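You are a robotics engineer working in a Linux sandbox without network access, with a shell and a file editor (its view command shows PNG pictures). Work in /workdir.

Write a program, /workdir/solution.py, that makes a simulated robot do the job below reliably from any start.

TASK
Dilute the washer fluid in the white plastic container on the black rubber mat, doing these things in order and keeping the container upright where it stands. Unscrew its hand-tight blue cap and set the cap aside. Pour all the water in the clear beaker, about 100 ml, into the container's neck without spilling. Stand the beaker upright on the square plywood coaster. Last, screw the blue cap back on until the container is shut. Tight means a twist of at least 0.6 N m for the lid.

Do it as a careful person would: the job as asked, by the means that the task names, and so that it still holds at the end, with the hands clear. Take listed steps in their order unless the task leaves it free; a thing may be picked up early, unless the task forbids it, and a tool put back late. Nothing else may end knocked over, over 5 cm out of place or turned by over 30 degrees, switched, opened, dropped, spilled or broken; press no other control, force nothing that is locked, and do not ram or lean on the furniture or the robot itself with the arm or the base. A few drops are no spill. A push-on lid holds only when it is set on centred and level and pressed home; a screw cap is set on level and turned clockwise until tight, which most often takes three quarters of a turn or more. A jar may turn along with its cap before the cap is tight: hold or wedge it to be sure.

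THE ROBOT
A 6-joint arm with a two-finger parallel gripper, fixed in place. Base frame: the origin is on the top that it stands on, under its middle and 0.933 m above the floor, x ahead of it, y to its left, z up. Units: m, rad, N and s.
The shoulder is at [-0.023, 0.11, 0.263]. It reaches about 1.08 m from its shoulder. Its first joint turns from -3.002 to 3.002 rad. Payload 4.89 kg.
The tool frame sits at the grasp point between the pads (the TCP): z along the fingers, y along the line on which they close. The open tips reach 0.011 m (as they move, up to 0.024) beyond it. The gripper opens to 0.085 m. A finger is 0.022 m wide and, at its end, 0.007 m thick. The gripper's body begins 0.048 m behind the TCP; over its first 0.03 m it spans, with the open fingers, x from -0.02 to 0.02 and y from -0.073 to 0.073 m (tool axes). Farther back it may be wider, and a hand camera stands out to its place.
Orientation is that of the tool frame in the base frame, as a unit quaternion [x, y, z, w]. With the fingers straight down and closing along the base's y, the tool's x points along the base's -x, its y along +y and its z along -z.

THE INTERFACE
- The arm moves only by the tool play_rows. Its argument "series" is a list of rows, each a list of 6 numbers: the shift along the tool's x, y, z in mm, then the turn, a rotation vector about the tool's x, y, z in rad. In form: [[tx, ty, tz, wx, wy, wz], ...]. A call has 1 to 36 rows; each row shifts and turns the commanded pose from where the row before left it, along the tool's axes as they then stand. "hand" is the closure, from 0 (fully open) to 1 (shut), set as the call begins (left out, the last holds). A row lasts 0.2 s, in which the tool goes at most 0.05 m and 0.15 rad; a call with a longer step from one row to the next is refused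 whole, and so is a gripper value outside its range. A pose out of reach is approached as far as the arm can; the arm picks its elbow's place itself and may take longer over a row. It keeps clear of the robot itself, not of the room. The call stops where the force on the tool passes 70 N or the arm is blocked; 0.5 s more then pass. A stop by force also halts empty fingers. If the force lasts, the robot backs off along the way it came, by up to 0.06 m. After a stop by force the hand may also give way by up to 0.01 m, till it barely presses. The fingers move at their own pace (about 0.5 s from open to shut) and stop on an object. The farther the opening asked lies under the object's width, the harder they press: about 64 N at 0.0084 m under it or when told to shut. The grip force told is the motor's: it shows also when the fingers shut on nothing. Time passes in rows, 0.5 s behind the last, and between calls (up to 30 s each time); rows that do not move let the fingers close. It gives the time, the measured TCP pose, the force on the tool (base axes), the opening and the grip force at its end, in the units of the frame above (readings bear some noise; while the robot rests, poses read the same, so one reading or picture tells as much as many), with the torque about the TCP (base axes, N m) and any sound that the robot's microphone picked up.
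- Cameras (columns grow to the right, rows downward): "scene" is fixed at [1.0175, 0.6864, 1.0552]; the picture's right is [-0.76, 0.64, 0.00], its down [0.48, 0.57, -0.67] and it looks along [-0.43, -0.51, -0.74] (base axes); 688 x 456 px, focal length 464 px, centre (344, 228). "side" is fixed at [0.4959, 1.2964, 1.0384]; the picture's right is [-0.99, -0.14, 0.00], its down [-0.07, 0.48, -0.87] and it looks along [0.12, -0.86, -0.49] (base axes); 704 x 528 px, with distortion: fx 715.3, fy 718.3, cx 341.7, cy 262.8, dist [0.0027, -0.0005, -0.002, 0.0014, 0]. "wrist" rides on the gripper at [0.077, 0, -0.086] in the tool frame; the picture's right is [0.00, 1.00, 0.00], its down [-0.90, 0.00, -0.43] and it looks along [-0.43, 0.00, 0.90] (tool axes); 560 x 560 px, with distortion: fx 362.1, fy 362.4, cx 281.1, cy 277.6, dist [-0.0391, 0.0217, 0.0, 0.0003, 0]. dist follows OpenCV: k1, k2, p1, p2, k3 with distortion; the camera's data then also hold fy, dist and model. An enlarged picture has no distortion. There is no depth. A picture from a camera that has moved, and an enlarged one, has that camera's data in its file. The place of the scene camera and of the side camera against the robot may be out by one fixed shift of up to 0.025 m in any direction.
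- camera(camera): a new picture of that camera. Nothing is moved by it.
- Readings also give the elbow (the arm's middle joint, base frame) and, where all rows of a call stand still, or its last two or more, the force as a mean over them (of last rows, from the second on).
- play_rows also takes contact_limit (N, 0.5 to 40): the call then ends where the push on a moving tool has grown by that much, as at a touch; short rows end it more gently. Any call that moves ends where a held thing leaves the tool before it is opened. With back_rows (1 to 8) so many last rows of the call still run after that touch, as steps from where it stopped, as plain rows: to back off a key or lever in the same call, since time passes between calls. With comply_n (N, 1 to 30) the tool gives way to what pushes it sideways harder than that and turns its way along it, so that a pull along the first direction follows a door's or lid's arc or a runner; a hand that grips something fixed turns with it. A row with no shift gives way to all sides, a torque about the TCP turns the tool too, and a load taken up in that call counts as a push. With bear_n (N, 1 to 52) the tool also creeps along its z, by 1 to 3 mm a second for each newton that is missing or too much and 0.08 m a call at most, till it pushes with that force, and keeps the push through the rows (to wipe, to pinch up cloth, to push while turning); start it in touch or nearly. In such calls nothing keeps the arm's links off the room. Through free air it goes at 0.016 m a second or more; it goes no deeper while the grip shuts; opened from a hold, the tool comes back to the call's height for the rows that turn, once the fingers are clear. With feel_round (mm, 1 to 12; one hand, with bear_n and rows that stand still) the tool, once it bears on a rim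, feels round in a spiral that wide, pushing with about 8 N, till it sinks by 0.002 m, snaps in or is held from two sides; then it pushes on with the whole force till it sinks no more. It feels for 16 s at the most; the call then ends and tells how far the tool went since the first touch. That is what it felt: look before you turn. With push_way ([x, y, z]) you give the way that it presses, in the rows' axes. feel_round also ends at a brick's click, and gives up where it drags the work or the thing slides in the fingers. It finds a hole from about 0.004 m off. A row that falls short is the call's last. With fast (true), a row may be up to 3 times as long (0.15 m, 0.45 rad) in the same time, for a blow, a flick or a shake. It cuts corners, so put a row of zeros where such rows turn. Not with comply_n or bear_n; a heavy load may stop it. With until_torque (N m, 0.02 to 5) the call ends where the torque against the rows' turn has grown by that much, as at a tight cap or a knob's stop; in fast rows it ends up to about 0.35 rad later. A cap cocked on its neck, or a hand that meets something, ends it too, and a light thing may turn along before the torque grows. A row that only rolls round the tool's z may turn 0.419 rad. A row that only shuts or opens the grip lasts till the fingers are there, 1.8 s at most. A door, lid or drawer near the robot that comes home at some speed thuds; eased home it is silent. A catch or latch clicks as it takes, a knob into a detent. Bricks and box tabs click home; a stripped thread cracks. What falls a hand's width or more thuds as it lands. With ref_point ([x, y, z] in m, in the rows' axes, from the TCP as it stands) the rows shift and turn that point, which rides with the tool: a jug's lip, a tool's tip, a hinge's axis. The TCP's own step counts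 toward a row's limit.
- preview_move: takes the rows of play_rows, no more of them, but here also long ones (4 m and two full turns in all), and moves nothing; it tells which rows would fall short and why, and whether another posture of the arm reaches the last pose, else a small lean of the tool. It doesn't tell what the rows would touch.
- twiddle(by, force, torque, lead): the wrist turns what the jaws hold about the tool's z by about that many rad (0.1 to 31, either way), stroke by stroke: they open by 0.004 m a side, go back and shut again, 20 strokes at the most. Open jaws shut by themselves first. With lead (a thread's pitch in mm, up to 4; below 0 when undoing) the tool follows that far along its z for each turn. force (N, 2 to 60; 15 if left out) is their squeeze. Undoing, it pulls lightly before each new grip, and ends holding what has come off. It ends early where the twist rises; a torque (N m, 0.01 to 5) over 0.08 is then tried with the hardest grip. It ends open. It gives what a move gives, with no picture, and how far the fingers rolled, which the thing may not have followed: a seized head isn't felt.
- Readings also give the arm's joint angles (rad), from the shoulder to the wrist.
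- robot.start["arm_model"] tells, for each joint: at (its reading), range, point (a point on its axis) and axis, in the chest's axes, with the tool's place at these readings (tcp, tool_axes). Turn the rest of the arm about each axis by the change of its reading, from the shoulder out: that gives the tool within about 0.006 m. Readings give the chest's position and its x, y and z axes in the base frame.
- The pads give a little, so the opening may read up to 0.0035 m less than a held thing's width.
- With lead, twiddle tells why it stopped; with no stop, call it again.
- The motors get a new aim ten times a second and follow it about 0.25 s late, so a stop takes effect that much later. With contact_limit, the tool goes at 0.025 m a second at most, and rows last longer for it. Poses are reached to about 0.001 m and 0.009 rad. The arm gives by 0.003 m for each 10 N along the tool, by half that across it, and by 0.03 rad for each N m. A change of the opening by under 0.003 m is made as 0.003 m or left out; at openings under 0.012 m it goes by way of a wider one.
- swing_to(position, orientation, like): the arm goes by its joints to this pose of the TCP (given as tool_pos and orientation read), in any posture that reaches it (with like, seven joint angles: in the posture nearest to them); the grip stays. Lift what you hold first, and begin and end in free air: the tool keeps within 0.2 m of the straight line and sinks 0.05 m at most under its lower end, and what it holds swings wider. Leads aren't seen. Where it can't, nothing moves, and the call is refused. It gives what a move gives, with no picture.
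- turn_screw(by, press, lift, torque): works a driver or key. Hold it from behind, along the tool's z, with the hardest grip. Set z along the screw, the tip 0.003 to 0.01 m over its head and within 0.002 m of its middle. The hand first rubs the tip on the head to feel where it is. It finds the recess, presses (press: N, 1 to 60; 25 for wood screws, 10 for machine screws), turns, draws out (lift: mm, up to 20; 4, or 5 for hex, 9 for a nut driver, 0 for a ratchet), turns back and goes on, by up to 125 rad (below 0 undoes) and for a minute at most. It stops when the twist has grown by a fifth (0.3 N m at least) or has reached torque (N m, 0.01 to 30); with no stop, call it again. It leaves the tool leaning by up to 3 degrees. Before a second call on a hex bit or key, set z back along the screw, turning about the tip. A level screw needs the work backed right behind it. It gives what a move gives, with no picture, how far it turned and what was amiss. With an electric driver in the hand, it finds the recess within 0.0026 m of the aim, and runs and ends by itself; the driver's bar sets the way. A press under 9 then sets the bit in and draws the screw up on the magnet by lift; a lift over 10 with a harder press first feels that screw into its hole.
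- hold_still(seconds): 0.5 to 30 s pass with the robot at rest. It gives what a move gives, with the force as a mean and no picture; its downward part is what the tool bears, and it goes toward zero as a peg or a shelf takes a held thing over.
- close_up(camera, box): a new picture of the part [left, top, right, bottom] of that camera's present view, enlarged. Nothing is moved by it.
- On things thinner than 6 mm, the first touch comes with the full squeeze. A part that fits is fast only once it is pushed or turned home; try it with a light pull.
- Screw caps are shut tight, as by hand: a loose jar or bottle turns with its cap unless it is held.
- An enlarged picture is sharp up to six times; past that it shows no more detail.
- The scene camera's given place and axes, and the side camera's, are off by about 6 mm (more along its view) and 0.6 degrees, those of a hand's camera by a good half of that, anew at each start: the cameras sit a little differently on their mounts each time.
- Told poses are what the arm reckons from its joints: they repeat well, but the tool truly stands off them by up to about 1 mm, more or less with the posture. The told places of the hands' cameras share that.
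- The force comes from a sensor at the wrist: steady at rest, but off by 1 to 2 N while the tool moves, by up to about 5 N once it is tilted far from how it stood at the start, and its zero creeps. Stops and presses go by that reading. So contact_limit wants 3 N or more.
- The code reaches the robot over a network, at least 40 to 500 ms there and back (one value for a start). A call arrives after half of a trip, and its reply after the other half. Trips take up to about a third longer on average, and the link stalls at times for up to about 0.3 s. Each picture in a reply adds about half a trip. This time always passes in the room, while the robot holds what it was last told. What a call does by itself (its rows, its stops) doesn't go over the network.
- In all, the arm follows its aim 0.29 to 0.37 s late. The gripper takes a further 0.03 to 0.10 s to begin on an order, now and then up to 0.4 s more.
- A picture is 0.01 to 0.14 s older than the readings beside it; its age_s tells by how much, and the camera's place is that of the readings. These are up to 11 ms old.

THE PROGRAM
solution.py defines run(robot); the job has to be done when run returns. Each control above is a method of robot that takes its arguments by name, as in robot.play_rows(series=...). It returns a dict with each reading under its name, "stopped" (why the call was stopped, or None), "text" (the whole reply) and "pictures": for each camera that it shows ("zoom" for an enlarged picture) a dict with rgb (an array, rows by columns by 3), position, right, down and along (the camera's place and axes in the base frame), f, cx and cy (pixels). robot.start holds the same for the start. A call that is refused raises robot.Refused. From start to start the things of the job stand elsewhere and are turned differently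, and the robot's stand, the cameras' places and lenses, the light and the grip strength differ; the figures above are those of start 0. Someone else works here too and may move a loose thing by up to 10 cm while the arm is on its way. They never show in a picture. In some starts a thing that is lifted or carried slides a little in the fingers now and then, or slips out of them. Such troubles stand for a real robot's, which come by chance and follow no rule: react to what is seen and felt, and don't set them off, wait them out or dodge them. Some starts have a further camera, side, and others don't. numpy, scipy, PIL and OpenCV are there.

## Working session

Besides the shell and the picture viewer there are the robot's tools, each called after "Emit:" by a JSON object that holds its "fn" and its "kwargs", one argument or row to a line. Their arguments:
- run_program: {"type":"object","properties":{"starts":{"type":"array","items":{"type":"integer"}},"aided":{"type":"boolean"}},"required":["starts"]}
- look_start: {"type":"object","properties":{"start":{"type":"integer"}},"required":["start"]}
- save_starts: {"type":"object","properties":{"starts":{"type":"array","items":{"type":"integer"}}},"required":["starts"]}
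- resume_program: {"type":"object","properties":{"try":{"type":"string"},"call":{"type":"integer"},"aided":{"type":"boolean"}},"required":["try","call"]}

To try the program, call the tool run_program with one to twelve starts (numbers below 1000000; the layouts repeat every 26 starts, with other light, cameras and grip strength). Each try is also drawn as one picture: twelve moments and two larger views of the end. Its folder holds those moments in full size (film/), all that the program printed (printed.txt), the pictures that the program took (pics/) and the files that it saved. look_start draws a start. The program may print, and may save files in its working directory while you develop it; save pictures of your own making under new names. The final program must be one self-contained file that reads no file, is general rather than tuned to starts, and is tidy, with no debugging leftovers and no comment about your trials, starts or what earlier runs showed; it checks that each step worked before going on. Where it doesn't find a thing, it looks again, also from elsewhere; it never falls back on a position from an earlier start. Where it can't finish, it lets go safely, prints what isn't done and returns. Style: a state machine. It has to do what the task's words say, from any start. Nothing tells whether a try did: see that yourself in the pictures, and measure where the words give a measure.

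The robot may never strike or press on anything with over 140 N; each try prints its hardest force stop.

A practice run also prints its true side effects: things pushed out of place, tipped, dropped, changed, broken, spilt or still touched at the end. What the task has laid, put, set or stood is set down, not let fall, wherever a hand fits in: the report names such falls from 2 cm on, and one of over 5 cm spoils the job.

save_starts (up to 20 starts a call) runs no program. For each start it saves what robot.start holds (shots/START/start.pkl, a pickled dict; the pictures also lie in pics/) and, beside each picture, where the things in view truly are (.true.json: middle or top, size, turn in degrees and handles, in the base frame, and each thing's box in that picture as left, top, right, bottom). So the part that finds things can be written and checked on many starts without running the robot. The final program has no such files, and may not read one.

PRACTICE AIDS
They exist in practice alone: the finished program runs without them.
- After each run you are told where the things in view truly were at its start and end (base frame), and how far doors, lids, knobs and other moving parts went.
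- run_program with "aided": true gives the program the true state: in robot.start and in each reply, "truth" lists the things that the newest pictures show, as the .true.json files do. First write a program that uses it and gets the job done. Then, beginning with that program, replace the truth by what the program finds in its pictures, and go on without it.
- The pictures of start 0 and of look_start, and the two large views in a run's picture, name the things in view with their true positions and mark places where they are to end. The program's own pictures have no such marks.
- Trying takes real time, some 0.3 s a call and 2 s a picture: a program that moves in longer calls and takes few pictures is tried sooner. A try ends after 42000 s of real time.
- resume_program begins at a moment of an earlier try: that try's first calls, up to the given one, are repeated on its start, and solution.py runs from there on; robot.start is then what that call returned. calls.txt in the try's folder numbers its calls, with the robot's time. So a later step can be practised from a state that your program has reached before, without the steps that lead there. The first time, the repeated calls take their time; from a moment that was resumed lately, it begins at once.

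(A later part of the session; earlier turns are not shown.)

```bash
cd /workdir/dev; cat p2_plan.py p3_view.py
```

```text
# ------------------------------------------------------------------------------------ planning

TRAVEL_GAP = 0.022                          # kept from everything on free ways
WORK_GAP = 0.012                            # kept while reaching for or setting down a thing
POUR_GAP = 0.007                            # kept between the container and the beaker or hand
BACK_OFF = 0.075                            # length of the straight way in to the beaker and out again
LIFT = 0.05
LIP_SHORT = 0.01                            # the lip stays this far short of the neck's middle
TILTS = np.radians(np.arange(0, 106, 3))
FLOWING = TILTS > np.radians(56)
STROKE_STEP = 0.1
JOINT_WEIGHTS = np.array([1.0, 1.0, 0.7, 0.4, 0.4, 0.15])


def roadmap(start, goal, between, samples, distance):
    """Joint path from start to goal by way of the samples; between(a, b) is None where blocked."""
    direct = between(start, goal)
    if direct is not None:
        return direct
    nodes = np.vstack([start, goal, samples()])
    cost = distance(nodes[:, None], nodes[None]) + 0.15
    cost[0, 1] = 0.0
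    known = {}
    for _ in range(400):
        before = dijkstra(cost, indices=0, return_predecessors=True)[1]
        if before[1] < 0:
            break
        order = [1]
        while order[0] != 0:
            order.insert(0, before[order[0]])
        for edge in zip(order, order[1:]):
            if edge not in known:
                known[edge] = between(nodes[edge[0]], nodes[edge[1]])
            if known[edge] is None:
                cost[edge] = 0.0
                break
        else:
            return np.vstack([known[edge] for edge in zip(order, order[1:])])
    return None


def joint_distance(a, b):
    return np.linalg.norm((a - b) * JOINT_WEIGHTS, axis=-1)


def free_route(arm, room, balls, start, goal):
    """Joint path between two tool poses, or None."""
    def between(a, b):
        path = np.linspace(a, b, int(joint_distance(a, b) / 0.012) + 2)
        return path if arm.gap(path, room, balls).min() >= need else None

    def samples():
        rng = np.random.default_rng(0)
        q = ends[0] + rng.random((1500, 1)) * (ends[1] - ends[0])
        q += rng.normal(size=q.shape) * [0.45, 0.5, 0.5, 0.75, 0.6, 0.6] * rng.random((1500, 1))
        return q[arm.gap(q, room, balls) > TRAVEL_GAP + 0.01][:120]

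    ends = arm.joints(np.array([start, goal]))
    need = min(TRAVEL_GAP, arm.gap(ends, room, balls).min() - 0.002)
    return roadmap(ends[0], ends[1], between, samples, joint_distance) if need > -0.02 else None


@dataclass(frozen=True)
class Hold:
    """How the beaker sits in the hand, which takes it from the side with the camera underneath.

    `beaker` is the pose of its foot in the tool frame, x pointing away from the wrist, and
    `spout` is the bearing of the spout on it.
    """
    beaker: np.ndarray
    spout: float = 0.0

    @classmethod
    def pitched(cls, pitch):
        depth = min(0.045, (0.045 - BEAKER_RADIUS * np.cos(pitch)) / np.sin(pitch))
        tool = tool_pose((BEAKER_HEIGHT - depth) * UP, 0.0, pitch, np.pi) @ frame([0, 0, -0.003])
        return cls(np.linalg.inv(tool))

    @property
    def balls(self):
        return np.vstack([hand_balls(2 * BEAKER_RADIUS), beaker_balls(self.beaker)])

    def upright(self, foot, yaw):
        """Tool pose(s) that put the beaker upright on this spot."""
        return frame(foot, about(2, yaw)) @ np.linalg.inv(self.beaker)


def carry_route(arm, room, hold, start, goal):
    """Joint path between two tool poses on which the beaker stays upright, or None."""
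    balls = hold.balls

    def node(pose):
        foot = pose @ hold.beaker
        place, bearing = foot[:3, 3], arm.bearing(foot[:3, 3])
        return np.array([bearing, np.linalg.norm((place - arm.shoulder)[:2]), place[2],
                         np.arctan2(foot[1, 0], foot[0, 0]) - bearing])

    def joints(nodes):
        feet = at_height(arm.shoulder, 0.0) + nodes[:, 1:2] * heading(nodes[:, 0]) + nodes[:, 2:3] * UP
        return arm.joints(hold.upright(feet, nodes[:, 0] + nodes[:, 3]))

    def span(a, b):
        return np.concatenate([(b - a)[..., :3], wrap(b - a)[..., 3:]], axis=-1)

    def distance(a, b):
        return np.linalg.norm(span(a, b) * [0.8, 1.0, 1.0, 0.25], axis=-1)

    def between(a, b):
        path = joints(np.linspace(a, a + span(a, b), int(distance(a, b) / 0.01) + 2))
        smooth = np.abs(np.diff(path, axis=0)).max() < 0.3
        return path if smooth and arm.gap(path, room, balls).min() >= need else None

    def samples():
        rng = np.random.default_rng(0)
        low, high = np.minimum(*ends) - [0.4, 0.2, 0, 0], np.maximum(*ends) + [0.4, 0.1, 0.15, 0]
        nodes = rng.uniform([*low[:3], -np.pi], [*high[:3], np.pi], (1500, 4))
        return nodes[arm.gap(joints(nodes), room, balls) > TRAVEL_GAP + 0.01][:120]

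    ends = np.array([node(start), node(goal)])
    need = min(TRAVEL_GAP, arm.gap(joints(ends), room, balls).min() - 0.002)
    return roadmap(ends[0], ends[1], between, samples, distance) if need > 0 else None


def path_gap(arm, room, balls, poses):
    """Least gap along each of the paths (last axis of the poses); -1 for one the arm can't follow."""
    q = arm.joints(poses)
    smooth = np.abs(np.diff(q, axis=-2)).max(axis=(-1, -2)) < 0.5
    gaps = np.full(smooth.shape, -1.0)
    gaps[smooth] = arm.gap(q[smooth], room, balls).min(axis=-1)
    return gaps


def standing_yaws(arm, room, hold, foot):
    """(gap, yaw) of the ways to take or leave the beaker on this spot, the roomiest first."""
    yaws = arm.bearing(foot) + np.radians(np.arange(-180, 180, 7.5))
    there = hold.upright(foot, yaws)[:, None]
    way_in = there @ frame(about(2, np.linspace(-BACK_OFF, 0.0, 3)))
    way_up = frame(about(2, np.linspace(0.0, LIFT, 2))) @ there
    gaps = path_gap(arm, room, hand_balls(FULL_OPENING), np.concatenate([way_in, way_up], axis=1))
    return sorted(((gap, yaw) for gap, yaw in zip(gaps, yaws) if gap >= WORK_GAP), reverse=True)


class Pour:
    """Tilting the held beaker about one point of its rim, `side` being that point's bearing on it."""

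    def __init__(self, room, hold, side):
        lip = (SPOUT_RADIUS if side == hold.spout else BEAKER_RADIUS) * heading(side) + BEAKER_HEIGHT * UP
        self.from_lip = np.linalg.inv(hold.beaker @ frame(lip, about(2, side)))
        self.neck = at_height(room.jug, NECK_TOP)
        # At each tilt the lip comes as low as the container's shoulder and neck allow.
        balls, rises = hold.balls, np.arange(0.01, 0.13, 0.002)
        points = carry_points(self.poses(0.0, TILTS, 0.0), balls[:, :3])
        gaps = (room.jug_distance(points + rises[:, None, None, None] * UP) - balls[:, 3]).min(axis=-1)
        needed = POUR_GAP + np.where(FLOWING, 0.0, 0.015 * (1 - TILTS / TILTS[FLOWING][0]))
        lowest = np.where(gaps < needed, rises[:, None] + 0.002, rises[0]).max(axis=0)
        self.rises = np.maximum.accumulate(lowest[::-1])[::-1]
        self.fall = self.rises[FLOWING].mean()

    def poses(self, azimuth, tilts, rises=None):
        rises = np.interp(tilts, TILTS, self.rises) if rises is None else rises
        lips = np.asarray(rises)[..., None] * UP - [LIP_SHORT, 0.0, 0.0]
        return frame(self.neck, about(2, azimuth)) @ frame(lips, about(1, tilts)) @ self.from_lip


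def pouring_sides(spout):
    """(cost, side): the water leaves by the spout, or else by plain rim well away from it."""
    sides = [(abs(spout) / 2, spout)] if abs(spout) < np.radians(70) else []
    return sorted(sides + [(1.0 + abs(side) / 2, side) for side in np.radians(np.arange(-75, 76, 15))
                           if abs(wrap(side - spout)) > np.radians(55)])


def plan_pour(arm, room, hold, side, start):
    """(pour, azimuth, route to its first pose) for pouring over this side, or None."""
    pour, azimuths = Pour(room, hold, side), np.radians(np.arange(0, 360, 10))
    poses = pour.poses(azimuths[:, None], TILTS[::-1][::3])
    # The hand's gap from the container is the pour's own affair; here only the arm's counts.
    gaps = np.minimum(path_gap(arm, room, np.array([[0.0, 0.0, -0.12, 0.04]]), poses),
                      path_gap(arm, room.without_jug, hold.balls, poses))
    merit = np.minimum(gaps, 0.04) - 0.01 * joint_distance(arm.joints(poses[:, -1]), arm.joints(start))
    for index in sorted(np.flatnonzero(gaps >= WORK_GAP), key=lambda k: -merit[k])[:4] if pour.fall < 0.03 else ():
        route = carry_route(arm, room, hold, start, pour.poses(azimuths[index], 0.0))
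        if route is not None:
            return pour, azimuths[index], route
    return None


def beaker_grasps(arm, room, foot, spout, coaster, pouring):
    """Yield (hold, yaw) for taking the beaker so that the rest of its way is open, the best first."""
    options = []
    for pitch in np.radians([30, 40, 50, 60, 70, 80]):
        hold = Hold.pitched(pitch)
        on_coaster = standing_yaws(arm, room, hold, coaster)
        for gap, yaw in standing_yaws(arm, room, hold, foot):
            side_of_spout = wrap(spout - yaw)
            cost = (abs(pitch - np.radians(45)) + 60 * max(0.035 - gap, 0.0)
                    + (40 * max(0.03 - on_coaster[0][0], 0.0) if on_coaster else 5.0)
                    + 2.0 * (np.radians(70) < abs(side_of_spout) < np.radians(125)))
            options += [(cost + extra, replace(hold, spout=side_of_spout), yaw, side)
                        for extra, side in (pouring_sides(side_of_spout) if pouring else [(0.0, None)])]
    hopeless = []
    for _, hold, yaw, side in sorted(options, key=lambda option: option[0]):
        if pouring:
            kind = (round(hold.beaker[0, 0], 2), round(side / np.radians(15)), side == hold.spout)
            if kind in hopeless or not plan_pour(arm, room, hold, side, hold.upright(foot + LIFT * UP, yaw)):
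                hopeless.append(kind)
                continue
        yield hold, yaw


def turning_range(arm, room, top):
    """Tool poses, straight down and in clockwise order, for the longest free stroke on the cap."""
    poses = tool_pose(top, arm.bearing(top), np.pi / 2, np.arange(-31, 63) * STROKE_STEP)
    q = arm.joints(poses)
    gaps = arm.gap(q, room.without_jug, hand_balls(CAP_OPENING))
    gaps[1:][np.abs(np.diff(q[:, 5])) > 1.0] = -1.0
    for length in range(32, 9, -2):
        least = np.lib.stride_tricks.sliding_window_view(gaps, length).min(axis=1)
        if least.max() >= WORK_GAP + 0.005:
            return poses[least.argmax():least.argmax() + length]
    return None


def viewpoints(arm, room, balls, mount, poses, target, slope, now):
    """Of these tool poses, those with a free sight of the target, the best first.

    The best look down at about this slope, have room around them and lie near the pose `now`.
    """
    poses = poses.reshape(-1, 4, 4)
    lines, q = (poses @ mount)[:, :3, 3] - target, arm.joints(poses)
    cost = 4 * np.abs(np.arcsin(unit(lines)[:, 2]) - slope) + joint_distance(q, arm.joints(now))
    on_the_way = target + np.linspace(0.0, 1.0, 16)[:, None, None] * lines
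    hidden = (room.jug_distance(on_the_way).min(axis=0) < 0.04) & (target[2] < SHOULDER_APEX - 0.05)
    order = np.argsort(cost + 2 * hidden)[:min(600, np.isfinite(cost).sum())]
    gaps = arm.gap(q[order], room, balls)
    cost = (cost + 2 * hidden)[order] + 20 * np.maximum(0.05 - gaps, 0.0)
    return poses[order[[k for k in np.argsort(cost) if gaps[k] > TRAVEL_GAP]]]


# -------------------------------------------------------------------------------------- vision

def hand_hulls(opening):
    """Corners (tool frame) of convex pieces that cover what the wrist camera sees of the hand."""
    half = opening / 2
    tip = 0.011 + 0.26 * (FULL_OPENING - opening)

    def box(depth, ys, zs):
        return list(itertools.product((-depth, depth), ys, zs))

    hulls = [box(0.03, (-0.036, 0.036), (-0.07, -0.049))]
    for side in (1, -1):
        hulls.append(box(0.012, (side * (half - 0.002), side * (half + 0.009)), (tip - 0.04, tip + 0.001)))
        hulls.append(box(0.02, (side * (half - 0.001), side * (half + 0.032)), (tip - 0.052, tip - 0.036))
                     + box(0.02, (side * 0.008, side * 0.075), (-0.066,)))
    return [np.array(hull) for hull in hulls]


class View:
    """One picture with its camera.

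    For the wrist camera, `tool` is the tool's pose and `hulls` are the convex pieces (corners in
    the tool frame) that hide the room: the hand and what it holds.
    """

    def __init__(self, picture, tool=None, hulls=()):
        self.rgb = np.ascontiguousarray(picture["rgb"][..., :3])
        self.told = np.eye(4)
        self.told[:3] = np.column_stack([picture[k] for k in ("right", "down", "along", "position")])
        self.told[:3, :3] = Rotation.from_matrix(self.told[:3, :3]).as_matrix()
        self.pose = self.told
        self.focal = np.array([picture["f"], picture.get("fy", picture["f"])])
        self.centre = np.array([picture["cx"], picture["cy"]]) - 0.5
        self.dist = np.array(picture.get("dist", np.zeros(5)), float)
        self.tool, self.hulls = tool, hulls
        self.cache = {}

    def correct(self, error):
        """Apply the error of the camera's mount: a shift and a turn in its own axes."""
        self.pose = self.told @ frame(error[:3], error[3:])
        self.cache.pop("usable", None)
        return self

    @property
    def position(self):
        return self.pose[:3, 3]

    def project(self, points):
        """Pixels of the points; far outside the picture for those behind or beside the camera."""
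        local = (points - self.position) @ self.pose[:3, :3]
        depth = np.maximum(local[..., 2], 1e-3)
        x, y = np.clip(local[..., 0] / depth, -3, 3), np.clip(local[..., 1] / depth, -3, 3)
        k1, k2, p1, p2, _ = self.dist
        r2 = np.minimum(x * x + y * y, 1.5)
        scale = 1 + r2 * (k1 + k2 * r2)
        bent = np.stack([x * scale + 2 * p1 * x * y + p2 * (r2 + 2 * x * x),
                         y * scale + p1 * (r2 + 2 * y * y) + 2 * p2 * x * y], axis=-1)
        return np.where(local[..., 2:] > 1e-3, bent * self.focal + self.centre, -1e4)

    def rays(self, pixels):
        """Unit vectors, in the camera's axes, along which these pixels look."""
        flat = ((np.asarray(pixels, float) - self.centre) / self.focal).reshape(-1, 1, 2)
        flat = cv2.undistortPoints(flat, np.eye(3), self.dist)[:, 0]
        return unit(np.column_stack([flat, np.ones(len(flat))]))

    def clear_rays(self):
        """Rays through the parts of the picture that lie farthest from the hand and the border."""
        space = cv2.distanceTransform(self.usable.astype(np.uint8), cv2.DIST_L2, 3)[::20, ::20]
        rows, columns = np.nonzero(space > 0.85 * space.max())
        return self.rays(20 * np.column_stack([columns, rows]))[::len(rows) // 8 + 1]

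    def on_plane(self, pixel, z):
        """The point at height z that this pixel shows, and whether it lies before the camera."""
        ray = self.pose[:3, :3] @ self.rays(pixel)[0]
        reach = (z - self.position[2]) / ray[2]
        return self.position + reach * ray, reach > 0

    def scale_at(self, point):
        """Pixels per metre at the point."""
        return self.focal[0] / max((point - self.position) @ self.pose[:3, 2], 0.02)

    def cached(self, key, make):
        if key not in self.cache:
            self.cache[key] = make()
        return self.cache[key]

    @property
    def usable(self):
        """1 where the picture shows the room, 0 on the hand and at the border."""
        def make():
            mask = np.zeros(self.rgb.shape[:2], np.uint8)
            mask[2:-2, 2:-2] = 1
            for hull in self.hulls:
                corners = self.project(carry_points(self.tool, hull)).astype(np.int32)
                cv2.fillConvexPoly(mask, cv2.convexHull(corners), 0)
            return cv2.erode(mask, np.ones((7, 7), np.uint8)).astype(np.float32)
        return self.cached("usable", make)

    @property
    def kinds(self):
        """Three layers that tell how much each pixel looks dark, wooden and pale."""
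        def make():
            smooth = cv2.GaussianBlur(self.rgb.astype(np.float32), (0, 0), 1.0)
            level = smooth.max(axis=2)
            warmth = (smooth[..., 0] - smooth[..., 2]) / (level + 10)
            wooden = np.clip((warmth - 0.2) / 0.1, 0, 1) * np.clip((level - 50) / 30, 0, 1)
            bright = np.clip((level - 85) / 30, 0, 1)
            return np.dstack([(1 - wooden) * (1 - bright), wooden, (1 - wooden) * bright])
        return self.cached("kinds", make) * self.usable[..., None]

    @property
    def blueness(self):
        """Above 0 where the picture is as blue as the cap."""
        def make():
            red, green, blue = np.moveaxis(cv2.GaussianBlur(self.rgb.astype(np.float32), (0, 0), 0.8), -1, 0)
            return np.minimum((blue - red) / (blue + 20) - 0.3, (blue - green) / (blue + 20) - 0.17)
        return self.cached("blueness", make)


def sample(image, pixels):
    """The image's values at the pixels, 0 outside it."""
    flat = pixels.reshape(-1, 2).astype(np.float32)
    padded = np.vstack([flat, np.zeros((-len(flat) % 1024, 2), np.float32)]).reshape(-1, 1024, 2)
    values = cv2.remap(image, padded, None, cv2.INTER_LINEAR)
    return values.reshape((-1,) + image.shape[2:])[:len(flat)].reshape(pixels.shape[:-1] + image.shape[2:])


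def floor_grid(xs, ys, z):
    x, y = np.meshgrid(xs, ys, indexing="ij")
    return np.stack([x, y, np.full_like(x, z)], axis=-1)


def mat_pattern(step):
    """Points round the mat's edge (x toward the wall) and their weights for dark, wooden, pale."""
    reach_x, reach_y = round((MAT_WIDTH / 2 + 0.08) / step), round((MAT_LENGTH / 2 + 0.08) / step)
    points = floor_grid(np.arange(-reach_x, reach_x + 1) * step, np.arange(-reach_y, reach_y + 1) * step, MAT_TOP)
    inset = Mat(np.zeros(3), 0.0).inset(points)
    weights = np.zeros(points.shape, np.float32)
    weights[inset > 0] = (0.2, -0.5, 0.0)
    weights[(inset > 0) & (inset < 0.08)] = (1.0, -1.0, -0.3)
    weights[inset < 0] = (-1.0, 1.0, -0.3)
    weights[points[..., 0] > MAT_WIDTH / 2] = (-0.5, 0.5, 0.0)
    weights[points[..., 0] > MAT_WIDTH / 2 + 0.025] = (-1.0, -1.0, 1.0)
    return points, weights


def find_mat(views, guess=None):
    """The dark rectangle with wood on three sides and the wall behind it, or None."""
    layers = [view.kinds for view in views]

    def seen(points):
        return sum(sample(layer, view.project(points)) for view, layer in zip(views, layers))

    if guess is None:
        step, best = 0.02, -np.inf
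        span = np.arange(-80, 81) * step
        plan, weights = seen(floor_grid(span, span, MAT_TOP)), mat_pattern(step)[1]
        for back in np.radians(np.arange(0, 360, 3)):
            grid = carry_points(frame(turn=about(2, back)), floor_grid(span, span, 0.0))
            turned = sample(plan, grid[..., 1::-1] / step + 80)
            score = sum(cv2.filter2D(turned[..., k], -1, weights[..., k]) for k in range(3))
            score[np.linalg.norm(grid, axis=-1) > 1.3] = -np.inf
            if score.max() > best:
                best, guess = score.max(), Mat(grid.reshape(-1, 3)[score.argmax()], back)

    points, weights = mat_pattern(0.008)

    def placed(x):
        return seen(carry_points(frame([x[0], x[1], 0.0], about(2, x[2])), points))

    start = np.array([guess.middle[0], guess.middle[1], guess.back])
    fit = optimize.minimize(lambda x: -np.sum(placed(x) * weights), start, method="Nelder-Mead", options={
        "initial_simplex": start + np.vstack([np.zeros(3), np.diag([0.02, 0.02, 0.04])]), "xatol": 5e-4, "fatol": 1})
    kinds = placed(fit.x)
    agreement = -fit.fun / max(np.sum(kinds.sum(axis=-1) * weights.max(axis=-1)), 1.0)
    front, back = (kinds[side * points[..., 0] > MAT_WIDTH / 2 + 0.025].sum() for side in (-1, 1))
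    if agreement < 0.5 or max(front, back) < 100:
        return None
    return Mat(at_height(fit.x, MAT_TOP), fit.x[2])


def blue_spots(view, z):
    """Places at height z of the blue patches that have about the size and shape of the cap."""
    count, _, stats, middles = cv2.connectedComponentsWithStats(
        ((view.blueness > 0) & (view.usable > 0)).astype(np.uint8))
    spots = []
    for (_, _, width, height, area), middle in zip(stats[1:count], middles[1:count]):
        place, ahead = view.on_plane(middle, z)
        size = area / (np.pi * (CAP_RADIUS * view.scale_at(place)) ** 2)
        if ahead and 0.45 < size < 2.0 and area > 0.55 * width * height and max(width, height) < 2.2 * min(width, height):
            spots.append(place)
    return spots
```

```bash
cd /workdir/dev; cat p5_motion.py p6_job.py
```

```text
# -------------------------------------------------------------------------------------- motion

class Trouble(Exception):
    """A step did not work out."""


class NoWay(Trouble):
    """The arm can't get where it is wanted; nothing has moved."""


class Driver:
    """Moves the arm through poses, and keeps the latest readings."""
    MOST_ROWS = 36

    def __init__(self, robot):
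        self.robot = robot
        self.arm = Arm(robot.start)
        self.reading = robot.start
        self.aim = self.pose
        self.zero_force, self.zero_torque = np.zeros(3), np.zeros(3)

    @property
    def pose(self):
        return frame(self.reading["tool_pos"], Rotation.from_quat(self.reading["orientation"]).as_rotvec())

    @property
    def joints(self):
        return np.array(self.reading["joint angles"])[Arm.MOVING]

    @property
    def width(self):
        return self.reading["width"]

    @property
    def force(self):
        return np.array(self.reading.get("mean force", self.reading["ft_force"])) - self.zero_force

    @property
    def torque(self):
        return np.array(self.reading["wrist_torque"]) - self.zero_torque

    def tare(self):
        """Count the force and the torque from what they are now, at rest."""
        self.rest(0.5)
        self.zero_force, self.zero_torque = self.zero_force + self.force, self.zero_torque + self.torque

    def steps(self, rows, **options):
        """Play rows (m and rad) from wherever the tool is; later moves start from where they end."""
        series = np.array(rows, float) * [1000, 1000, 1000, 1, 1, 1]
        self.reading = self.robot.play_rows(series=series.tolist(), **options)
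        self.aim = self.pose

    def nudge(self, distance):
        """A small step along the fingers."""
        self.steps([[0, 0, distance, 0, 0, 0]] + [[0] * 6] * 3)

    def roll(self, angle):
        count = int(abs(angle) / 0.2) + 1
        self.steps([[0, 0, 0, 0, 0, angle / count]] * count)

    def twist(self, angle, pace, **options):
        """Turn what is gripped about the fingers' axis, first giving way to any push from the side.

        Gives the angle that the tool really turned.
        """
        before, count = self.pose, int(abs(angle) / pace) + 1
        give = np.clip(0.0002 * (self.force @ before[:3, :3])[:2], -0.0015, 0.0015)
        self.steps([[*give, 0, 0, 0, 0]] + [[0] * 6] * 3 + [[0, 0, 0, 0, 0, angle / count]] * count, **options)
        return difference(before, self.pose)[1][2]

    def play(self, poses, **options):
        """One call through these poses. False if it was stopped or fell short."""
        self.steps([np.concatenate(difference(a, b)) for a, b in zip([self.aim, *poses[:-1]], poses)], **options)
        shift, turn = difference(poses[-1], self.pose)
        arrived = not self.reading["stopped"] and np.linalg.norm(shift) < 0.008 and np.linalg.norm(turn) < 0.06
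        # Rows add to the commanded pose, which is not told: let its estimate follow the readings.
        if arrived:
            self.aim = poses[-1] @ frame(0.25 * shift, 0.25 * turn)
        return arrived

    def follow(self, poses, speed=0.035, turning=0.1, **options):
        """Go along closely spaced poses, easing in and out; the speeds are per row."""
        poses = np.concatenate([self.aim[None], poses])
        steps = [difference(a, b) for a, b in zip(poses, poses[1:])]
        effort = np.cumsum([0.0] + [max(np.linalg.norm(shift) / speed, np.linalg.norm(turn) / turning, 1e-6)
                                    for shift, turn in steps])
        calls = int(effort[-1] / (self.MOST_ROWS - 4)) + 1
        for part in range(calls):
            count = int(effort[-1] / calls) + 4
            pace = np.minimum(np.minimum(np.arange(count) + 1, count - np.arange(count)), 4)
            marks = np.interp((part + np.cumsum(pace) / pace.sum()) * effort[-1] / calls, effort, np.arange(len(poses)))
            rows = []
            for mark in marks:
                index = min(int(mark), len(steps) - 1)
                rows.append(poses[index] @ frame(*((mark - index) * np.array(steps[index]))))
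            if not self.play(rows, **options):
                return False
        return True

    def move(self, poses, **options):
        if not self.follow(poses, **options):
            raise Trouble(f"the arm did not arrive ({self.reading['stopped'] or 'it fell short'})")

    def line(self, pose, **options):
        self.move(straight(self.aim, pose), **options)

    def route(self, path, **options):
        self.move(self.arm.chain(path)[0], **options)

    def grip(self, opening):
        self.reading = self.robot.play_rows(series=[[0.0] * 6], hand=float(1 - opening / FULL_OPENING))

    def rest(self, seconds):
        self.reading = self.robot.hold_still(seconds=seconds)


# ------------------------------------------------------------------------------------- the job

GRIP_ABOVE_CAP = 0.003                      # the TCP stands this far over the top of a gripped cap
CAP_IN_HAND = frame([0, 0, GRIP_ABOVE_CAP], about(0, np.pi))
OVER_CAP = 0.05
HOLD_DOWN = 22
TIGHT_TORQUE = 0.95
FLOW_START, POUR_END = np.radians(56), TILTS[-1]


class Bench:
    """What is known of the things on the bench, and the looking and reaching that all steps use."""

    def __init__(self, robot):
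        self.robot = robot
        self.driver = Driver(robot)
        self.arm = self.driver.arm
        self.first_pose = self.driver.pose
        self.mount = np.linalg.inv(self.first_pose) @ View(robot.start["pictures"]["wrist"]).pose
        self.mount_error = np.zeros(6)
        self.mat, self.wall_doubt = None, 0.04
        self.jug = self.beaker = self.coaster = None    # where they stand, if known and not held
        self.spout = 0.0                                # bearing of the standing beaker's spout
        self.cap = None                                 # the top of the cap while it lies aside
        self.hold = None                                # the beaker in the hand
        self.held_cap = None                            # pose of the cap's top in the tool frame

    @property
    def room(self):
        stands = [(self.beaker, SPOUT_RADIUS, MAT_TOP + BEAKER_HEIGHT + 0.008),
                  (self.coaster, COASTER_SIDE / np.sqrt(2), COASTER_TOP),
                  (self.cap, CAP_RADIUS, MAT_TOP + CAP_HEIGHT)]
        return Room(self.mat, self.jug, tuple(s for s in stands if s[0] is not None), self.wall_doubt)

    @property
    def balls(self):
        if self.hold is not None:
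            return self.hold.balls
        hand = hand_balls(self.driver.width)
        return hand if self.held_cap is None else np.vstack([hand, cap_balls(self.held_cap)])

    @property
    def hulls(self):
        hulls = hand_hulls(self.driver.width)
        if self.hold is not None:
            hulls.append(beaker_balls(self.hold.beaker)[:, :3])
        if self.held_cap is not None:
            hulls.append(carry_points(self.held_cap, cap_rims(0.003)))
        return hulls

    def way_to(self, pose):
        if self.hold is not None:
            return carry_route(self.arm, self.room, self.hold, self.driver.aim, pose)
        return free_route(self.arm, self.room, self.balls, self.driver.aim, pose)

    def travel(self, route):
        self.driver.route(route, **({} if self.hold is None else {"speed": 0.025, "turning": 0.08}))

    def go_to_first(self, poses):
        """Go to the first of these poses to which a way is free, and return it."""
        for pose in poses[:8]:
            route = self.way_to(pose)
            if route is not None:
                self.travel(route)
                return pose
        raise NoWay("there is no free way for the arm")

    def picture(self):
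        self.driver.rest(0.5)
        picture = self.robot.camera(camera="wrist")["pictures"]["wrist"]
        return View(picture, self.driver.pose, self.hulls).correct(self.mount_error)

    def look(self, target, distance, slope, earlier=(), rays=None):
        """Picture of the target from about this far and this steeply, away from earlier views."""
        if rays is None:
            rays = View(self.robot.start["pictures"]["wrist"], self.first_pose, self.hulls).clear_rays()
        if self.hold is not None:
            turns = self.hold.upright(np.zeros(3), np.radians(np.arange(0, 360, 10)))
        else:
            azimuth, pitch, roll = np.radians(np.mgrid[0:360:30, 50:91:20, 0:360:30]).reshape(3, -1)
            turns, rays = tool_pose(np.zeros(3), azimuth, pitch, roll), rays[len(rays) // 2:][:1]
        turns[:, :3, 3] = target
        sights = carry_points(self.mount, np.vstack([rays * distance * scale for scale in (1.0, 1.2)]))
        poses = (turns[:, None] @ frame(-sights)).reshape(-1, 4, 4)
        for view in earlier:
            poses = poses[np.linalg.norm((poses @ self.mount)[:, :3, 3] - view.position, axis=-1) > 0.4 * distance]
        # An empty hand stays above the beaker's height, wherever the beaker may stand by now.
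        room = self.room if self.hold is not None else replace(self.room, floor=MAT_TOP + BEAKER_HEIGHT)
        self.go_to_first(viewpoints(self.arm, room, self.balls, self.mount, poses, target,
                                    np.radians(slope), self.driver.aim))
        return self.picture()

    def overview(self, earlier=()):
        """Pictures that cover the mat."""
        along = heading(self.mat.back + np.pi / 2)
        targets = [self.mat.middle + share * MAT_LENGTH * along for share in (-0.3, 0.0, 0.3)]
        if apart(targets[0], self.driver.aim[:3, 3]) > apart(targets[-1], self.driver.aim[:3, 3]):
            targets.reverse()
        views = []
        for target in targets:
            try:
                views.append(self.look(target, 0.48, 65, earlier))
            except NoWay:
                continue
        return views

    def locate(self, name, find, guess, distance, slope, aim_above=0.0):
        """Pose of a thing from a close look. Where it isn't at the guess, the mat is searched."""
        close, wide = [], []
        for _ in range(6):
            if guess is None:
                views = self.overview(wide)
                wide = views
                found = find(views, self.mat)
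            else:
                close.append(self.look(guess + aim_above * UP, distance, slope, close[-2:]))
                found = find(close[-1:], self.mat)
                if found is not None and apart(found[:3, 3], guess) < 0.04:
                    return found
                if found is None and len(close) == 1:
                    continue
            guess = None if found is None else found[:3, 3]
        raise Trouble(f"the {name} is not to be found")

    def locate_beaker(self):
        self.note_beaker(self.locate("beaker", find_beaker, self.beaker, 0.26, 60, BEAKER_HEIGHT / 2))

    def note_beaker(self, pose):
        self.beaker, self.spout = pose[:3, 3], np.arctan2(pose[1, 0], pose[0, 0])

    def locate_coaster(self):
        self.coaster = self.locate("coaster", find_coaster, self.coaster, 0.3, 60)[:3, 3]

    def locate_neck(self):
        self.jug = self.locate("container's neck", find_neck, at_height(self.jug, NECK_TOP), 0.2, 60)[:3, 3]

    def free_spots(self, clearance):
        """Places on the mat at least this far from every thing, the most open first."""
        grid = floor_grid(np.linspace(-0.18, 0.14, 9), np.linspace(-0.4, 0.4, 21), 0.0).reshape(-1, 3)
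        spots = carry_points(frame(self.mat.middle, about(2, self.mat.back)), grid)
        space = np.min([apart(spots, self.jug) - JUG_RADIUS]
                       + [apart(spots, place) - radius for place, radius, _ in self.room.stands], axis=0)
        merit = np.minimum(space, 0.22) - 0.2 * np.abs(apart(spots, self.arm.shoulder) - 0.6)
        return spots[[k for k in np.argsort(-merit) if space[k] > clearance]]

    def touch_down(self, pose):
        """Lower what is held till it is borne. Gives how far above this pose that was."""
        driver = self.driver
        driver.tare()
        for _ in range(4):
            if driver.follow(straight(driver.aim, shifted(pose, -0.014 * UP)), speed=0.003, contact_limit=4):
                break
            height = driver.pose[2, 3] - pose[2, 3]
            driver.line(shifted(driver.aim, -0.001 * UP))
            driver.rest(0.5)
            if driver.force[2] > 2.0 or np.linalg.norm(driver.force) > 6.0:
                return height
        raise Trouble("nothing bears what was to be set down")
```

```bash
cd /workdir/dev; cat p7_states.py dbg.py stub.py
```

```text
class State(Enum):
    SURVEY = auto()
    CALIBRATE = auto()
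    FIND_THINGS = auto()
    UNSCREW = auto()
    SET_CAP_ASIDE = auto()
    TAKE_BEAKER = auto()
    POUR = auto()
    STAND_BEAKER = auto()
    PARK_BEAKER = auto()
    FETCH_CAP = auto()
    SET_CAP_ON = auto()
    TIGHTEN = auto()
    RECOVER = auto()
    DONE = auto()


class Job(Bench):
    """The state machine. Each state is a method that gives the next state or raises Trouble."""
    MOST_VISITS = 8

    def __init__(self, robot):
        super().__init__(robot)
        self.views = []
        self.cap_on_jug, self.poured, self.stood, self.shut = True, False, False, False
        self.screwed = 0.0

    def run(self):
        state, visits = State.SURVEY, Counter()
        while state is not State.DONE:
            visits[state] += 1
            if visits[state] > self.MOST_VISITS:
                print("give up")
                return
            print(state.name)
            try:
                state = getattr(self, state.name.lower())()
            except (Trouble, self.robot.Refused) as trouble:
                print(f"{state.name}: {trouble}")
                state = State.RECOVER

    def recover(self):
        """Take stock of the hand after a step that went wrong, and go on from what is done."""
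        driver = self.driver
        driver.rest(1.0)
        if self.hold is not None and abs(driver.width - 2 * BEAKER_RADIUS) > 0.006:
            self.beaker, self.hold = at_height((driver.pose @ self.hold.beaker)[:3, 3], MAT_TOP), None
        if self.held_cap is not None and abs(driver.width - 2 * CAP_RADIUS) > 0.006:
            self.cap, self.held_cap = at_height(driver.pose[:3, 3], MAT_TOP + CAP_HEIGHT), None
        if self.hold is None and self.held_cap is None:
            self.get_clear()
        if self.hold is not None:
            return State.PARK_BEAKER
        if self.held_cap is not None:
            return State.SET_CAP_ASIDE
        if self.stood:
            return State.TIGHTEN if self.cap_on_jug else State.FETCH_CAP
        if not self.cap_on_jug:
            return State.TAKE_BEAKER
        return State.SURVEY if self.mat is None else State.CALIBRATE if not self.views else State.FIND_THINGS

    def get_clear(self):
        """Draw the empty hand back from whatever is near it, and open it."""
        driver = self.driver
        if driver.width > 0.02:
            driver.grip(FULL_OPENING)
        ways = [straight(driver.aim, pose) for pose in (driver.aim @ frame([0, 0, -BACK_OFF]), shifted(driver.aim, BACK_OFF * UP))]
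        room = replace(self.room.without_jug, stands=(), floor=-1.0)
        for way in ways if driver.width > 0.02 else ways[::-1]:
            if path_gap(self.arm, room, self.balls, way[None])[0] > 0:
                driver.follow(way, speed=0.01, contact_limit=10)
                break
        driver.grip(FULL_OPENING)

    def survey(self):
        pictures = self.robot.start["pictures"]
        views = [View(pictures["wrist"], self.first_pose, self.hulls), View(pictures["scene"])]
        mat = find_mat(views)
        spots = [spot for view in views for spot in blue_spots(view, CAP_TOP - 0.008) if mat.inset(spot) > 0]
        self.mat, self.jug = mat, spots[0]
        return State.CALIBRATE

    def calibrate(self):
        self.jug = self.locate("cap", find_cap_on_jug, at_height(self.jug, CAP_TOP), 0.3, 70)[:3, 3]
        wide = self.overview()
        self.mat, self.wall_doubt = find_mat(wide, self.mat) or self.mat, 0.012
        views = []
        for ray in unit(np.array([[-0.5, -0.5, 1.0], [0.5, -0.5, 1.0]])):
            views.append(self.look(self.jug, 0.33, 65, views, ray[None]))
        stroke = turning_range(self.arm, self.room, self.jug + OVER_CAP * UP)
        for pose in stroke[[0, len(stroke) // 2, -1]]:
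            self.go_to_first([pose])
            views.append(self.picture())
        self.mount_error, self.jug = fit_mount(views + wide, self.jug)
        self.views = [view.correct(self.mount_error) for view in wide]
        self.mat, self.wall_doubt = find_mat(self.views, self.mat) or self.mat, -0.005
        return State.FIND_THINGS

    def find_things(self):
        beaker, coaster = find_beaker(self.views, self.mat), find_coaster(self.views, self.mat)
        self.beaker = None if beaker is None else beaker[:3, 3]
        self.coaster = None if coaster is None else coaster[:3, 3]
        self.locate_beaker()
        self.locate_coaster()
        return State.UNSCREW

    def reach_cap(self, pose, find):
        """Bring the open fingers round the cap from above; False if it is no longer there."""
        self.go_to_first([shifted(pose, OVER_CAP * UP)])
        found = find([self.picture()], self.mat)
        if found is None or apart(found[:3, 3], pose[:3, 3]) > 0.02:
            return None
        pose = pose.copy()
        pose[:2, 3] = found[:2, 3]
        self.driver.line(pose, speed=0.008, contact_limit=6)
        return found[:3, 3]

    def grip_cap(self):
        self.driver.tare()
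        self.driver.grip(0.0)
        if abs(self.driver.width - 2 * CAP_RADIUS) > 0.004:
            raise Trouble("the cap is not between the fingers")

    def cap_comes_off(self):
        """Pull lightly, and lower the hand again if the thread still holds."""
        for step in range(1, 6):
            self.driver.nudge(-0.0015)
            if self.driver.force[2] < -5.0:
                self.driver.nudge(0.0015 * step)
                return False
        return True

    def unscrew(self):
        driver = self.driver
        stroke = turning_range(self.arm, self.room, at_height(self.jug, CAP_TOP + GRIP_ABOVE_CAP))
        self.jug = self.reach_cap(stroke[-1], find_cap_on_jug)
        span = STROKE_STEP * (len(stroke) - 1)
        for number in range(8):
            self.grip_cap()
            # Bearing down keeps the container from turning along with a tight cap.
            turned = driver.twist(-0.55, 0.025, bear_n=HOLD_DOWN) if number == 0 else 0.0
            while turned > 0.1 - span:
                turned += driver.twist(max(-0.8, -span - turned), 0.08, bear_n=2, until_torque=0.5)
                if driver.reading["stopped"]:
                    break
            if self.cap_comes_off():
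                break
            driver.grip(CAP_OPENING)
            driver.roll(-turned)
        else:
            raise Trouble("the cap does not come off")
        self.held_cap, self.cap_on_jug = CAP_IN_HAND, False
        driver.line(shifted(driver.aim, OVER_CAP * UP), speed=0.008)
        return State.SET_CAP_ASIDE

    def check_cap(self):
        self.held_cap = cap_in_hand(self.picture(), self.held_cap)

    def cap_poses(self, top):
        """Poses of the level cap's top on this place that the hand can reach from above, the best first."""
        held = CAP_IN_HAND if self.held_cap is None else self.held_cap
        poses = frame(top, about(2, np.radians(np.arange(0, 360, 15)))) @ np.linalg.inv(held)
        ways = frame(about(2, np.array([0.0, OVER_CAP]))) @ poses[:, None]
        gaps = path_gap(self.arm, replace(self.room.without_jug if top[2] > 0.2 else self.room, floor=-1.0), hand_balls(FULL_OPENING), ways)
        cost = joint_distance(self.arm.joints(poses), self.driver.joints) + 20 * np.maximum(0.05 - gaps, 0.0)
        return poses[[k for k in np.argsort(cost) if gaps[k] >= WORK_GAP]]

    def set_cap_aside(self):
        for spot in self.free_spots(0.1):
            top = spot + CAP_HEIGHT * UP
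            poses = self.cap_poses(top)
            if len(poses):
                break
        pose = shifted(self.go_to_first(shifted(poses, OVER_CAP * UP)), -OVER_CAP * UP)
        self.check_cap()
        print("above", self.touch_down(pose))
        self.driver.grip(FULL_OPENING)
        self.held_cap = None
        self.driver.line(shifted(pose, OVER_CAP * UP), speed=0.015)
        self.cap = top
        self.picture()
        return State.FETCH_CAP if self.stood else State.TAKE_BEAKER

    def take_beaker(self):
        driver = self.driver
        self.locate_beaker()
        foot, self.beaker = self.beaker, None
        room = self.room
        self.beaker = foot
        for hold, yaw in itertools.islice(beaker_grasps(self.arm, room, foot, self.spout, self.coaster, not self.poured), 8):
            route = self.way_to(hold.upright(foot, yaw) @ frame([0, 0, -BACK_OFF]))
            if route is not None:
                break
        else:
            raise Trouble("the beaker is out of reach")
        print("hold pitch", np.degrees(np.arcsin(-hold.beaker[2, 2])), "spout", np.degrees(hold.spout))
        self.travel(route)
        found = find_beaker([self.picture()], self.mat)
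        if found is None or apart(found[:3, 3], foot) > 0.012:
            self.beaker = foot if found is None else found[:3, 3]
            return State.TAKE_BEAKER
        driver.line(hold.upright(foot, yaw), speed=0.01, contact_limit=5)
        self.picture()
        driver.grip(0.0)
        if abs(driver.width - 2 * BEAKER_RADIUS) > 0.004:
            raise Trouble("the beaker is not between the fingers")
        self.hold, self.beaker, self.first_hold = hold, None, hold
        driver.line(shifted(driver.aim, LIFT * UP), speed=0.01)
        self.check_hold()
        return State.STAND_BEAKER if self.poured else State.POUR

    def check_hold(self):
        self.hold = beaker_in_hand(self.picture(), self.hold)
        shift, turn = difference(self.first_hold.beaker, self.hold.beaker)
        if np.linalg.norm(shift) > 0.012 or np.linalg.norm(turn) > 0.15:
            raise Trouble("the beaker has slid in the fingers")

    def pour(self):
        driver = self.driver
        self.locate_neck()
        self.check_hold()
        for _, side in pouring_sides(self.hold.spout):
            plan = plan_pour(self.arm, self.room, self.hold, side, driver.aim)
            if plan:
                break
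        else:
            raise Trouble("no pour")
        pour, azimuth, route = plan
        print("pour side", np.degrees(side), "fall", pour.fall)
        self.travel(route)
        driver.tare()
        driver.move(pour.poses(azimuth, np.linspace(0, FLOW_START - 0.15, 25)[1:]), speed=0.01, turning=0.05)
        self.picture()
        if not DRY:
            driver.line(pour.poses(azimuth, FLOW_START), speed=0.01, turning=0.05)
            driver.play(pour.poses(azimuth, np.linspace(FLOW_START, POUR_END, 37)[1:]))
            driver.rest(2)
            driver.move(pour.poses(azimuth, np.linspace(POUR_END, FLOW_START - 0.15, 25)[1:]), speed=0.01, turning=0.08)
        driver.move(pour.poses(azimuth, np.linspace(FLOW_START - 0.15, 0, 25)[1:]), speed=0.01, turning=0.08)
        driver.rest(2)
        print("weight", driver.force)
        self.poured = True
        return State.STAND_BEAKER

    def put_beaker(self, pose):
        driver = self.driver
        print("above", self.touch_down(pose))
        driver.grip(FULL_OPENING)
        self.beaker, self.hold = at_height((driver.pose @ self.hold.beaker)[:3, 3], (pose @ self.hold.beaker)[2, 3]), None
        driver.line(driver.aim @ frame([0, 0, -BACK_OFF]), speed=0.01)

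    def carry_over(self, foot):
        yaws = np.array([yaw for _, yaw in standing_yaws(self.arm, self.room, self.hold, foot)])
        return shifted(self.go_to_first(self.hold.upright(foot + LIFT * UP, yaws)), -LIFT * UP)

    def park_beaker(self):
        for spot in self.free_spots(0.1)[:20]:
            try:
                pose = self.carry_over(spot)
            except NoWay:
                continue
            self.put_beaker(pose)
            return State.TAKE_BEAKER
        raise Trouble("there is no place for the beaker")

    def stand_beaker(self):
        self.locate_coaster()
        self.check_hold()
        pose = self.carry_over(self.coaster)
        found = find_coaster([self.picture()], self.mat)
        if found is not None and apart(found[:3, 3], self.coaster) > 0.01:
            return State.STAND_BEAKER
        self.put_beaker(pose)
        self.picture()
        self.look(self.coaster + BEAKER_HEIGHT / 2 * UP, 0.26, 60)
        self.stood = True
        return State.FETCH_CAP

    def fetch_cap(self):
        self.cap = self.locate("cap", find_cap_aside, self.cap, 0.25, 70)[:3, 3]
        top, self.cap = self.cap, None
        pose = self.cap_poses(top)[0]
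        self.cap = top
        if self.reach_cap(pose, find_cap_aside) is None:
            return State.FETCH_CAP
        self.grip_cap()
        self.held_cap, self.cap = CAP_IN_HAND, None
        self.driver.line(shifted(self.driver.aim, OVER_CAP * UP), speed=0.01)
        self.check_cap()
        return State.SET_CAP_ON

    def set_cap_on(self):
        self.locate_neck()
        poses = self.cap_poses(at_height(self.jug, CAP_TOP + 0.003))
        pose = shifted(self.go_to_first(shifted(poses, OVER_CAP * UP)), -OVER_CAP * UP)
        self.check_cap()
        driver = self.driver
        above = self.touch_down(pose)
        print("above seat", above)
        if above > 0.006:
            driver.steps([[0] * 6] * 3, bear_n=10, feel_round=5)
            print("above seat", driver.pose[2, 3] - pose[2, 3])
        driver.grip(CAP_OPENING)
        self.held_cap, self.cap_on_jug, self.screwed = None, True, 0.0
        driver.line(shifted(driver.aim, OVER_CAP * UP), speed=0.01)
        return State.TIGHTEN

    def tighten(self):
        driver = self.driver
        stroke = turning_range(self.arm, self.room, at_height(self.jug, CAP_TOP + 0.003 + GRIP_ABOVE_CAP))
        self.jug = self.reach_cap(stroke[0], find_cap_on_jug)
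        span, snug = STROKE_STEP * (len(stroke) - 1), False
        while self.screwed < 4 * np.pi and not self.shut:
            self.grip_cap()
            turned = 0.0
            while turned < span - 0.1 and not self.shut:
                if snug:
                    turned += driver.twist(0.06, 0.02, bear_n=HOLD_DOWN)
                    self.shut = driver.torque[2] > TIGHT_TORQUE
                else:
                    turned += driver.twist(min(0.8, span - turned), 0.06, bear_n=8, until_torque=0.3)
                    snug = bool(driver.reading["stopped"]) or driver.torque[2] > 0.2
            self.screwed += turned
            print("screwed", self.screwed)
            driver.twist(0.0, 0.02, bear_n=2)
            driver.grip(CAP_OPENING)
            if not self.shut:
                driver.roll(-turned)
        driver.line(shifted(driver.aim, OVER_CAP * UP), speed=0.01)
        self.picture()
        return State.DONE


def run(robot):
    Job(robot).run()


# ---- development only
np.set_printoptions(precision=4, suppress=True, linewidth=170)
import pickle, time, traceback, builtins
_lines=[]
def print(*a): _lines.append(' '.join(map(str,a)))
class Spy:
    def __init__(s, robot):
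        s.job=None; s.log=[]; s.r=robot; s.Refused=robot.Refused; s.start=robot.start; s.truth={}; s.n=0; s.last=robot.start; s.shots=[]; s.take(robot.start,'start',{})
        if 'arm_model' not in s.start: s.start=dict(s.start,arm_model=ARM_MODEL)
    def take(s,o,name,k):
        for t in o.get('truth') or []:
            old=s.truth.get(t['name'])
            if old and np.linalg.norm(np.subtract(old['centre'],t['centre']))>0.003 and abs(old['centre'][2]-t['centre'][2])<0.002: print('    MOVED',t['name'],old['centre'],'->',t['centre'],old.get('yaw'),t.get('yaw'))
            if old and t['name'].startswith('washer') and old['yaw']!=t['yaw']: print('    JUG TURNED',old['yaw'],t['yaw'])
            s.truth[t['name']]=t
        if 'tool_pos' in o:
            s.last=o; s.log.append((s.n,name,o['tool_pos'],o['orientation'],o['width'],o['clock'],dict(s.truth),[t['name'] for t in o.get('truth') or []]))
            extra=[l for l in o['text'].split('\n') if l.split(':')[0] not in ('clock','tool_pos','orientation','ft_force','wrist_torque','width','grip_force','joint angles','elbow','chest position','chest axes',"joints allow a turn about the tool's z of",'truth')]
            if not(name=='hold_still' and k['seconds']<1): print('  #%d %s%s t=%.0f'%(s.n,name,{a:(round(b,3) if isinstance(b,float) else b) for a,b in k.items() if a not in('series','like','position','orientation')} or '',o['clock']),o['tool_pos'],'F',o['ft_force'],'M',o['wrist_torque'],'w',o['width'],'g',o['grip_force'],' | '.join(extra)[:260])
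        for c,p in o.get('pictures',{}).items():
            s.shots.append(dict(n=s.n,camera=c if c!='zoom' else 'zoom_'+k['camera'],pic={a:b for a,b in p.items() if a!='rgb'},png=cv2.imencode('.png',p['rgb'])[1],reading={a:s.last[a] for a in ('tool_pos','orientation','width','clock')},truth=dict(s.truth),seen=[t['name'] for t in o.get('truth') or []],tag=[f.name for f in traceback.extract_stack() if f.filename==traceback.extract_stack()[-1].filename][1:-2],job={a:(getattr(s.job,a) if not hasattr(getattr(s.job,a),'__dataclass_fields__') else dict(getattr(s.job,a).__dict__)) for a in ('mat','jug','beaker','coaster','cap','hold','held_cap','mount_error')} if s.job else None))
    def save(s): pickle.dump(s.shots,open('shots.pkl','wb')); pickle.dump(s.log,open('log.pkl','wb')); open('log.txt','w').write('\n'.join(_lines)+'\n'); builtins.print('\n'.join(l[:150] for l in _lines if ': ' in l[:16] or 'MOVED' in l or 'Error' in l or 'give up' in l or l.startswith('!'))[-900:])
    def __getattr__(s,name):
        if name=='tag': raise AttributeError
        f=getattr(s.r,name)
        def call(**k):
            s.n+=1; o=f(**k); s.take(o,name,k); return o
        return call
ARM_MODEL={'at': [0.64717, -0.31852, 0.0, 1.48493, 1.16693, 1.57045, 0.64717], 'range': [[-2.96706, 2.96706], [-1.65806, 1.95477], [0.0, 0.0], [0.03491, 2.86234], [-1.15192, 4.76475], [-2.96706, 2.96706], [-3.05433, 3.05433]], 'point': [[0.06, 0.0, 0.0], [-0.0232, 0.1101, 0.0], [-0.0232, 0.1101, 0.0], [-0.0504, -0.0747, 0.4037], [0.2371, 0.1427, 0.5579], [0.1606, 0.244, 0.5579], [0.2403, 0.3043, 0.4579]], 'axis': [[0.0, 0.0, 1.0], [-0.603, 0.7977, 0.0], [0.0, 0.0, 0.0], [-0.603, 0.7977, 0.0], [0.603, -0.7977, 0.0], [-0.7977, -0.603, -0.0004], [0.0001, 0.0005, -1.0]], 'slides': [False, False, False, False, False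, False, False], 'tcp': [0.2404, 0.3044, 0.3159], 'tool_axes': [[-1.0, 0.0, -0.0001], [0.0, 1.0, 0.0005], [0.0001, 0.0005, -1.0]]}

DRY=True
SPY=None
def _t(n): return SPY.truth.get(n)
def _pose(n,z):
    t=_t(n)
    return None if t is None else frame(at_height(t['centre'],z),about(2,np.radians(t['yaw'])))
def find_beaker(views,mat): return _pose('water beaker',MAT_TOP)
def find_coaster(views,mat): return _pose('blank coaster',COASTER_TOP)
def find_neck(views,mat): return _pose('washer fluid container',NECK_TOP)
def find_cap_on_jug(views,mat): return _pose('washer fluid container',CAP_TOP)
def find_cap_aside(views,mat): return _pose('lid',MAT_TOP+CAP_HEIGHT)
def fit_mount(views,jug): return np.zeros(6),at_height(_t('washer fluid container')['centre'],CAP_TOP)
def cap_in_hand(view,held):
    t=_t('lid'); print('    cap in hand',t and (np.linalg.inv(view.tool)@np.append(t['centre'],1))[:3],t and t['tilt']); return held
def beaker_in_hand(view,hold):
    t=_t('water beaker'); print('    beaker in hand off',(np.linalg.inv(view.tool@hold.beaker)@np.append(t['centre'],1))[:3]-[0,0,0.0475],t['tilt'])
    off=(np.linalg.inv(view.tool@hold.beaker)@np.append(t['centre'],1))[:3]-[0,0,0.0475]
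    return replace(hold,beaker=hold.beaker@frame(off)) if np.linalg.norm(off)>0.004 else hold
def run(robot):
    global SPY
    SPY=Spy(robot); job=Job(SPY); SPY.job=job
    try: job.run()
    except Exception:
        import traceback; print(traceback.format_exc())
    SPY.save()
```

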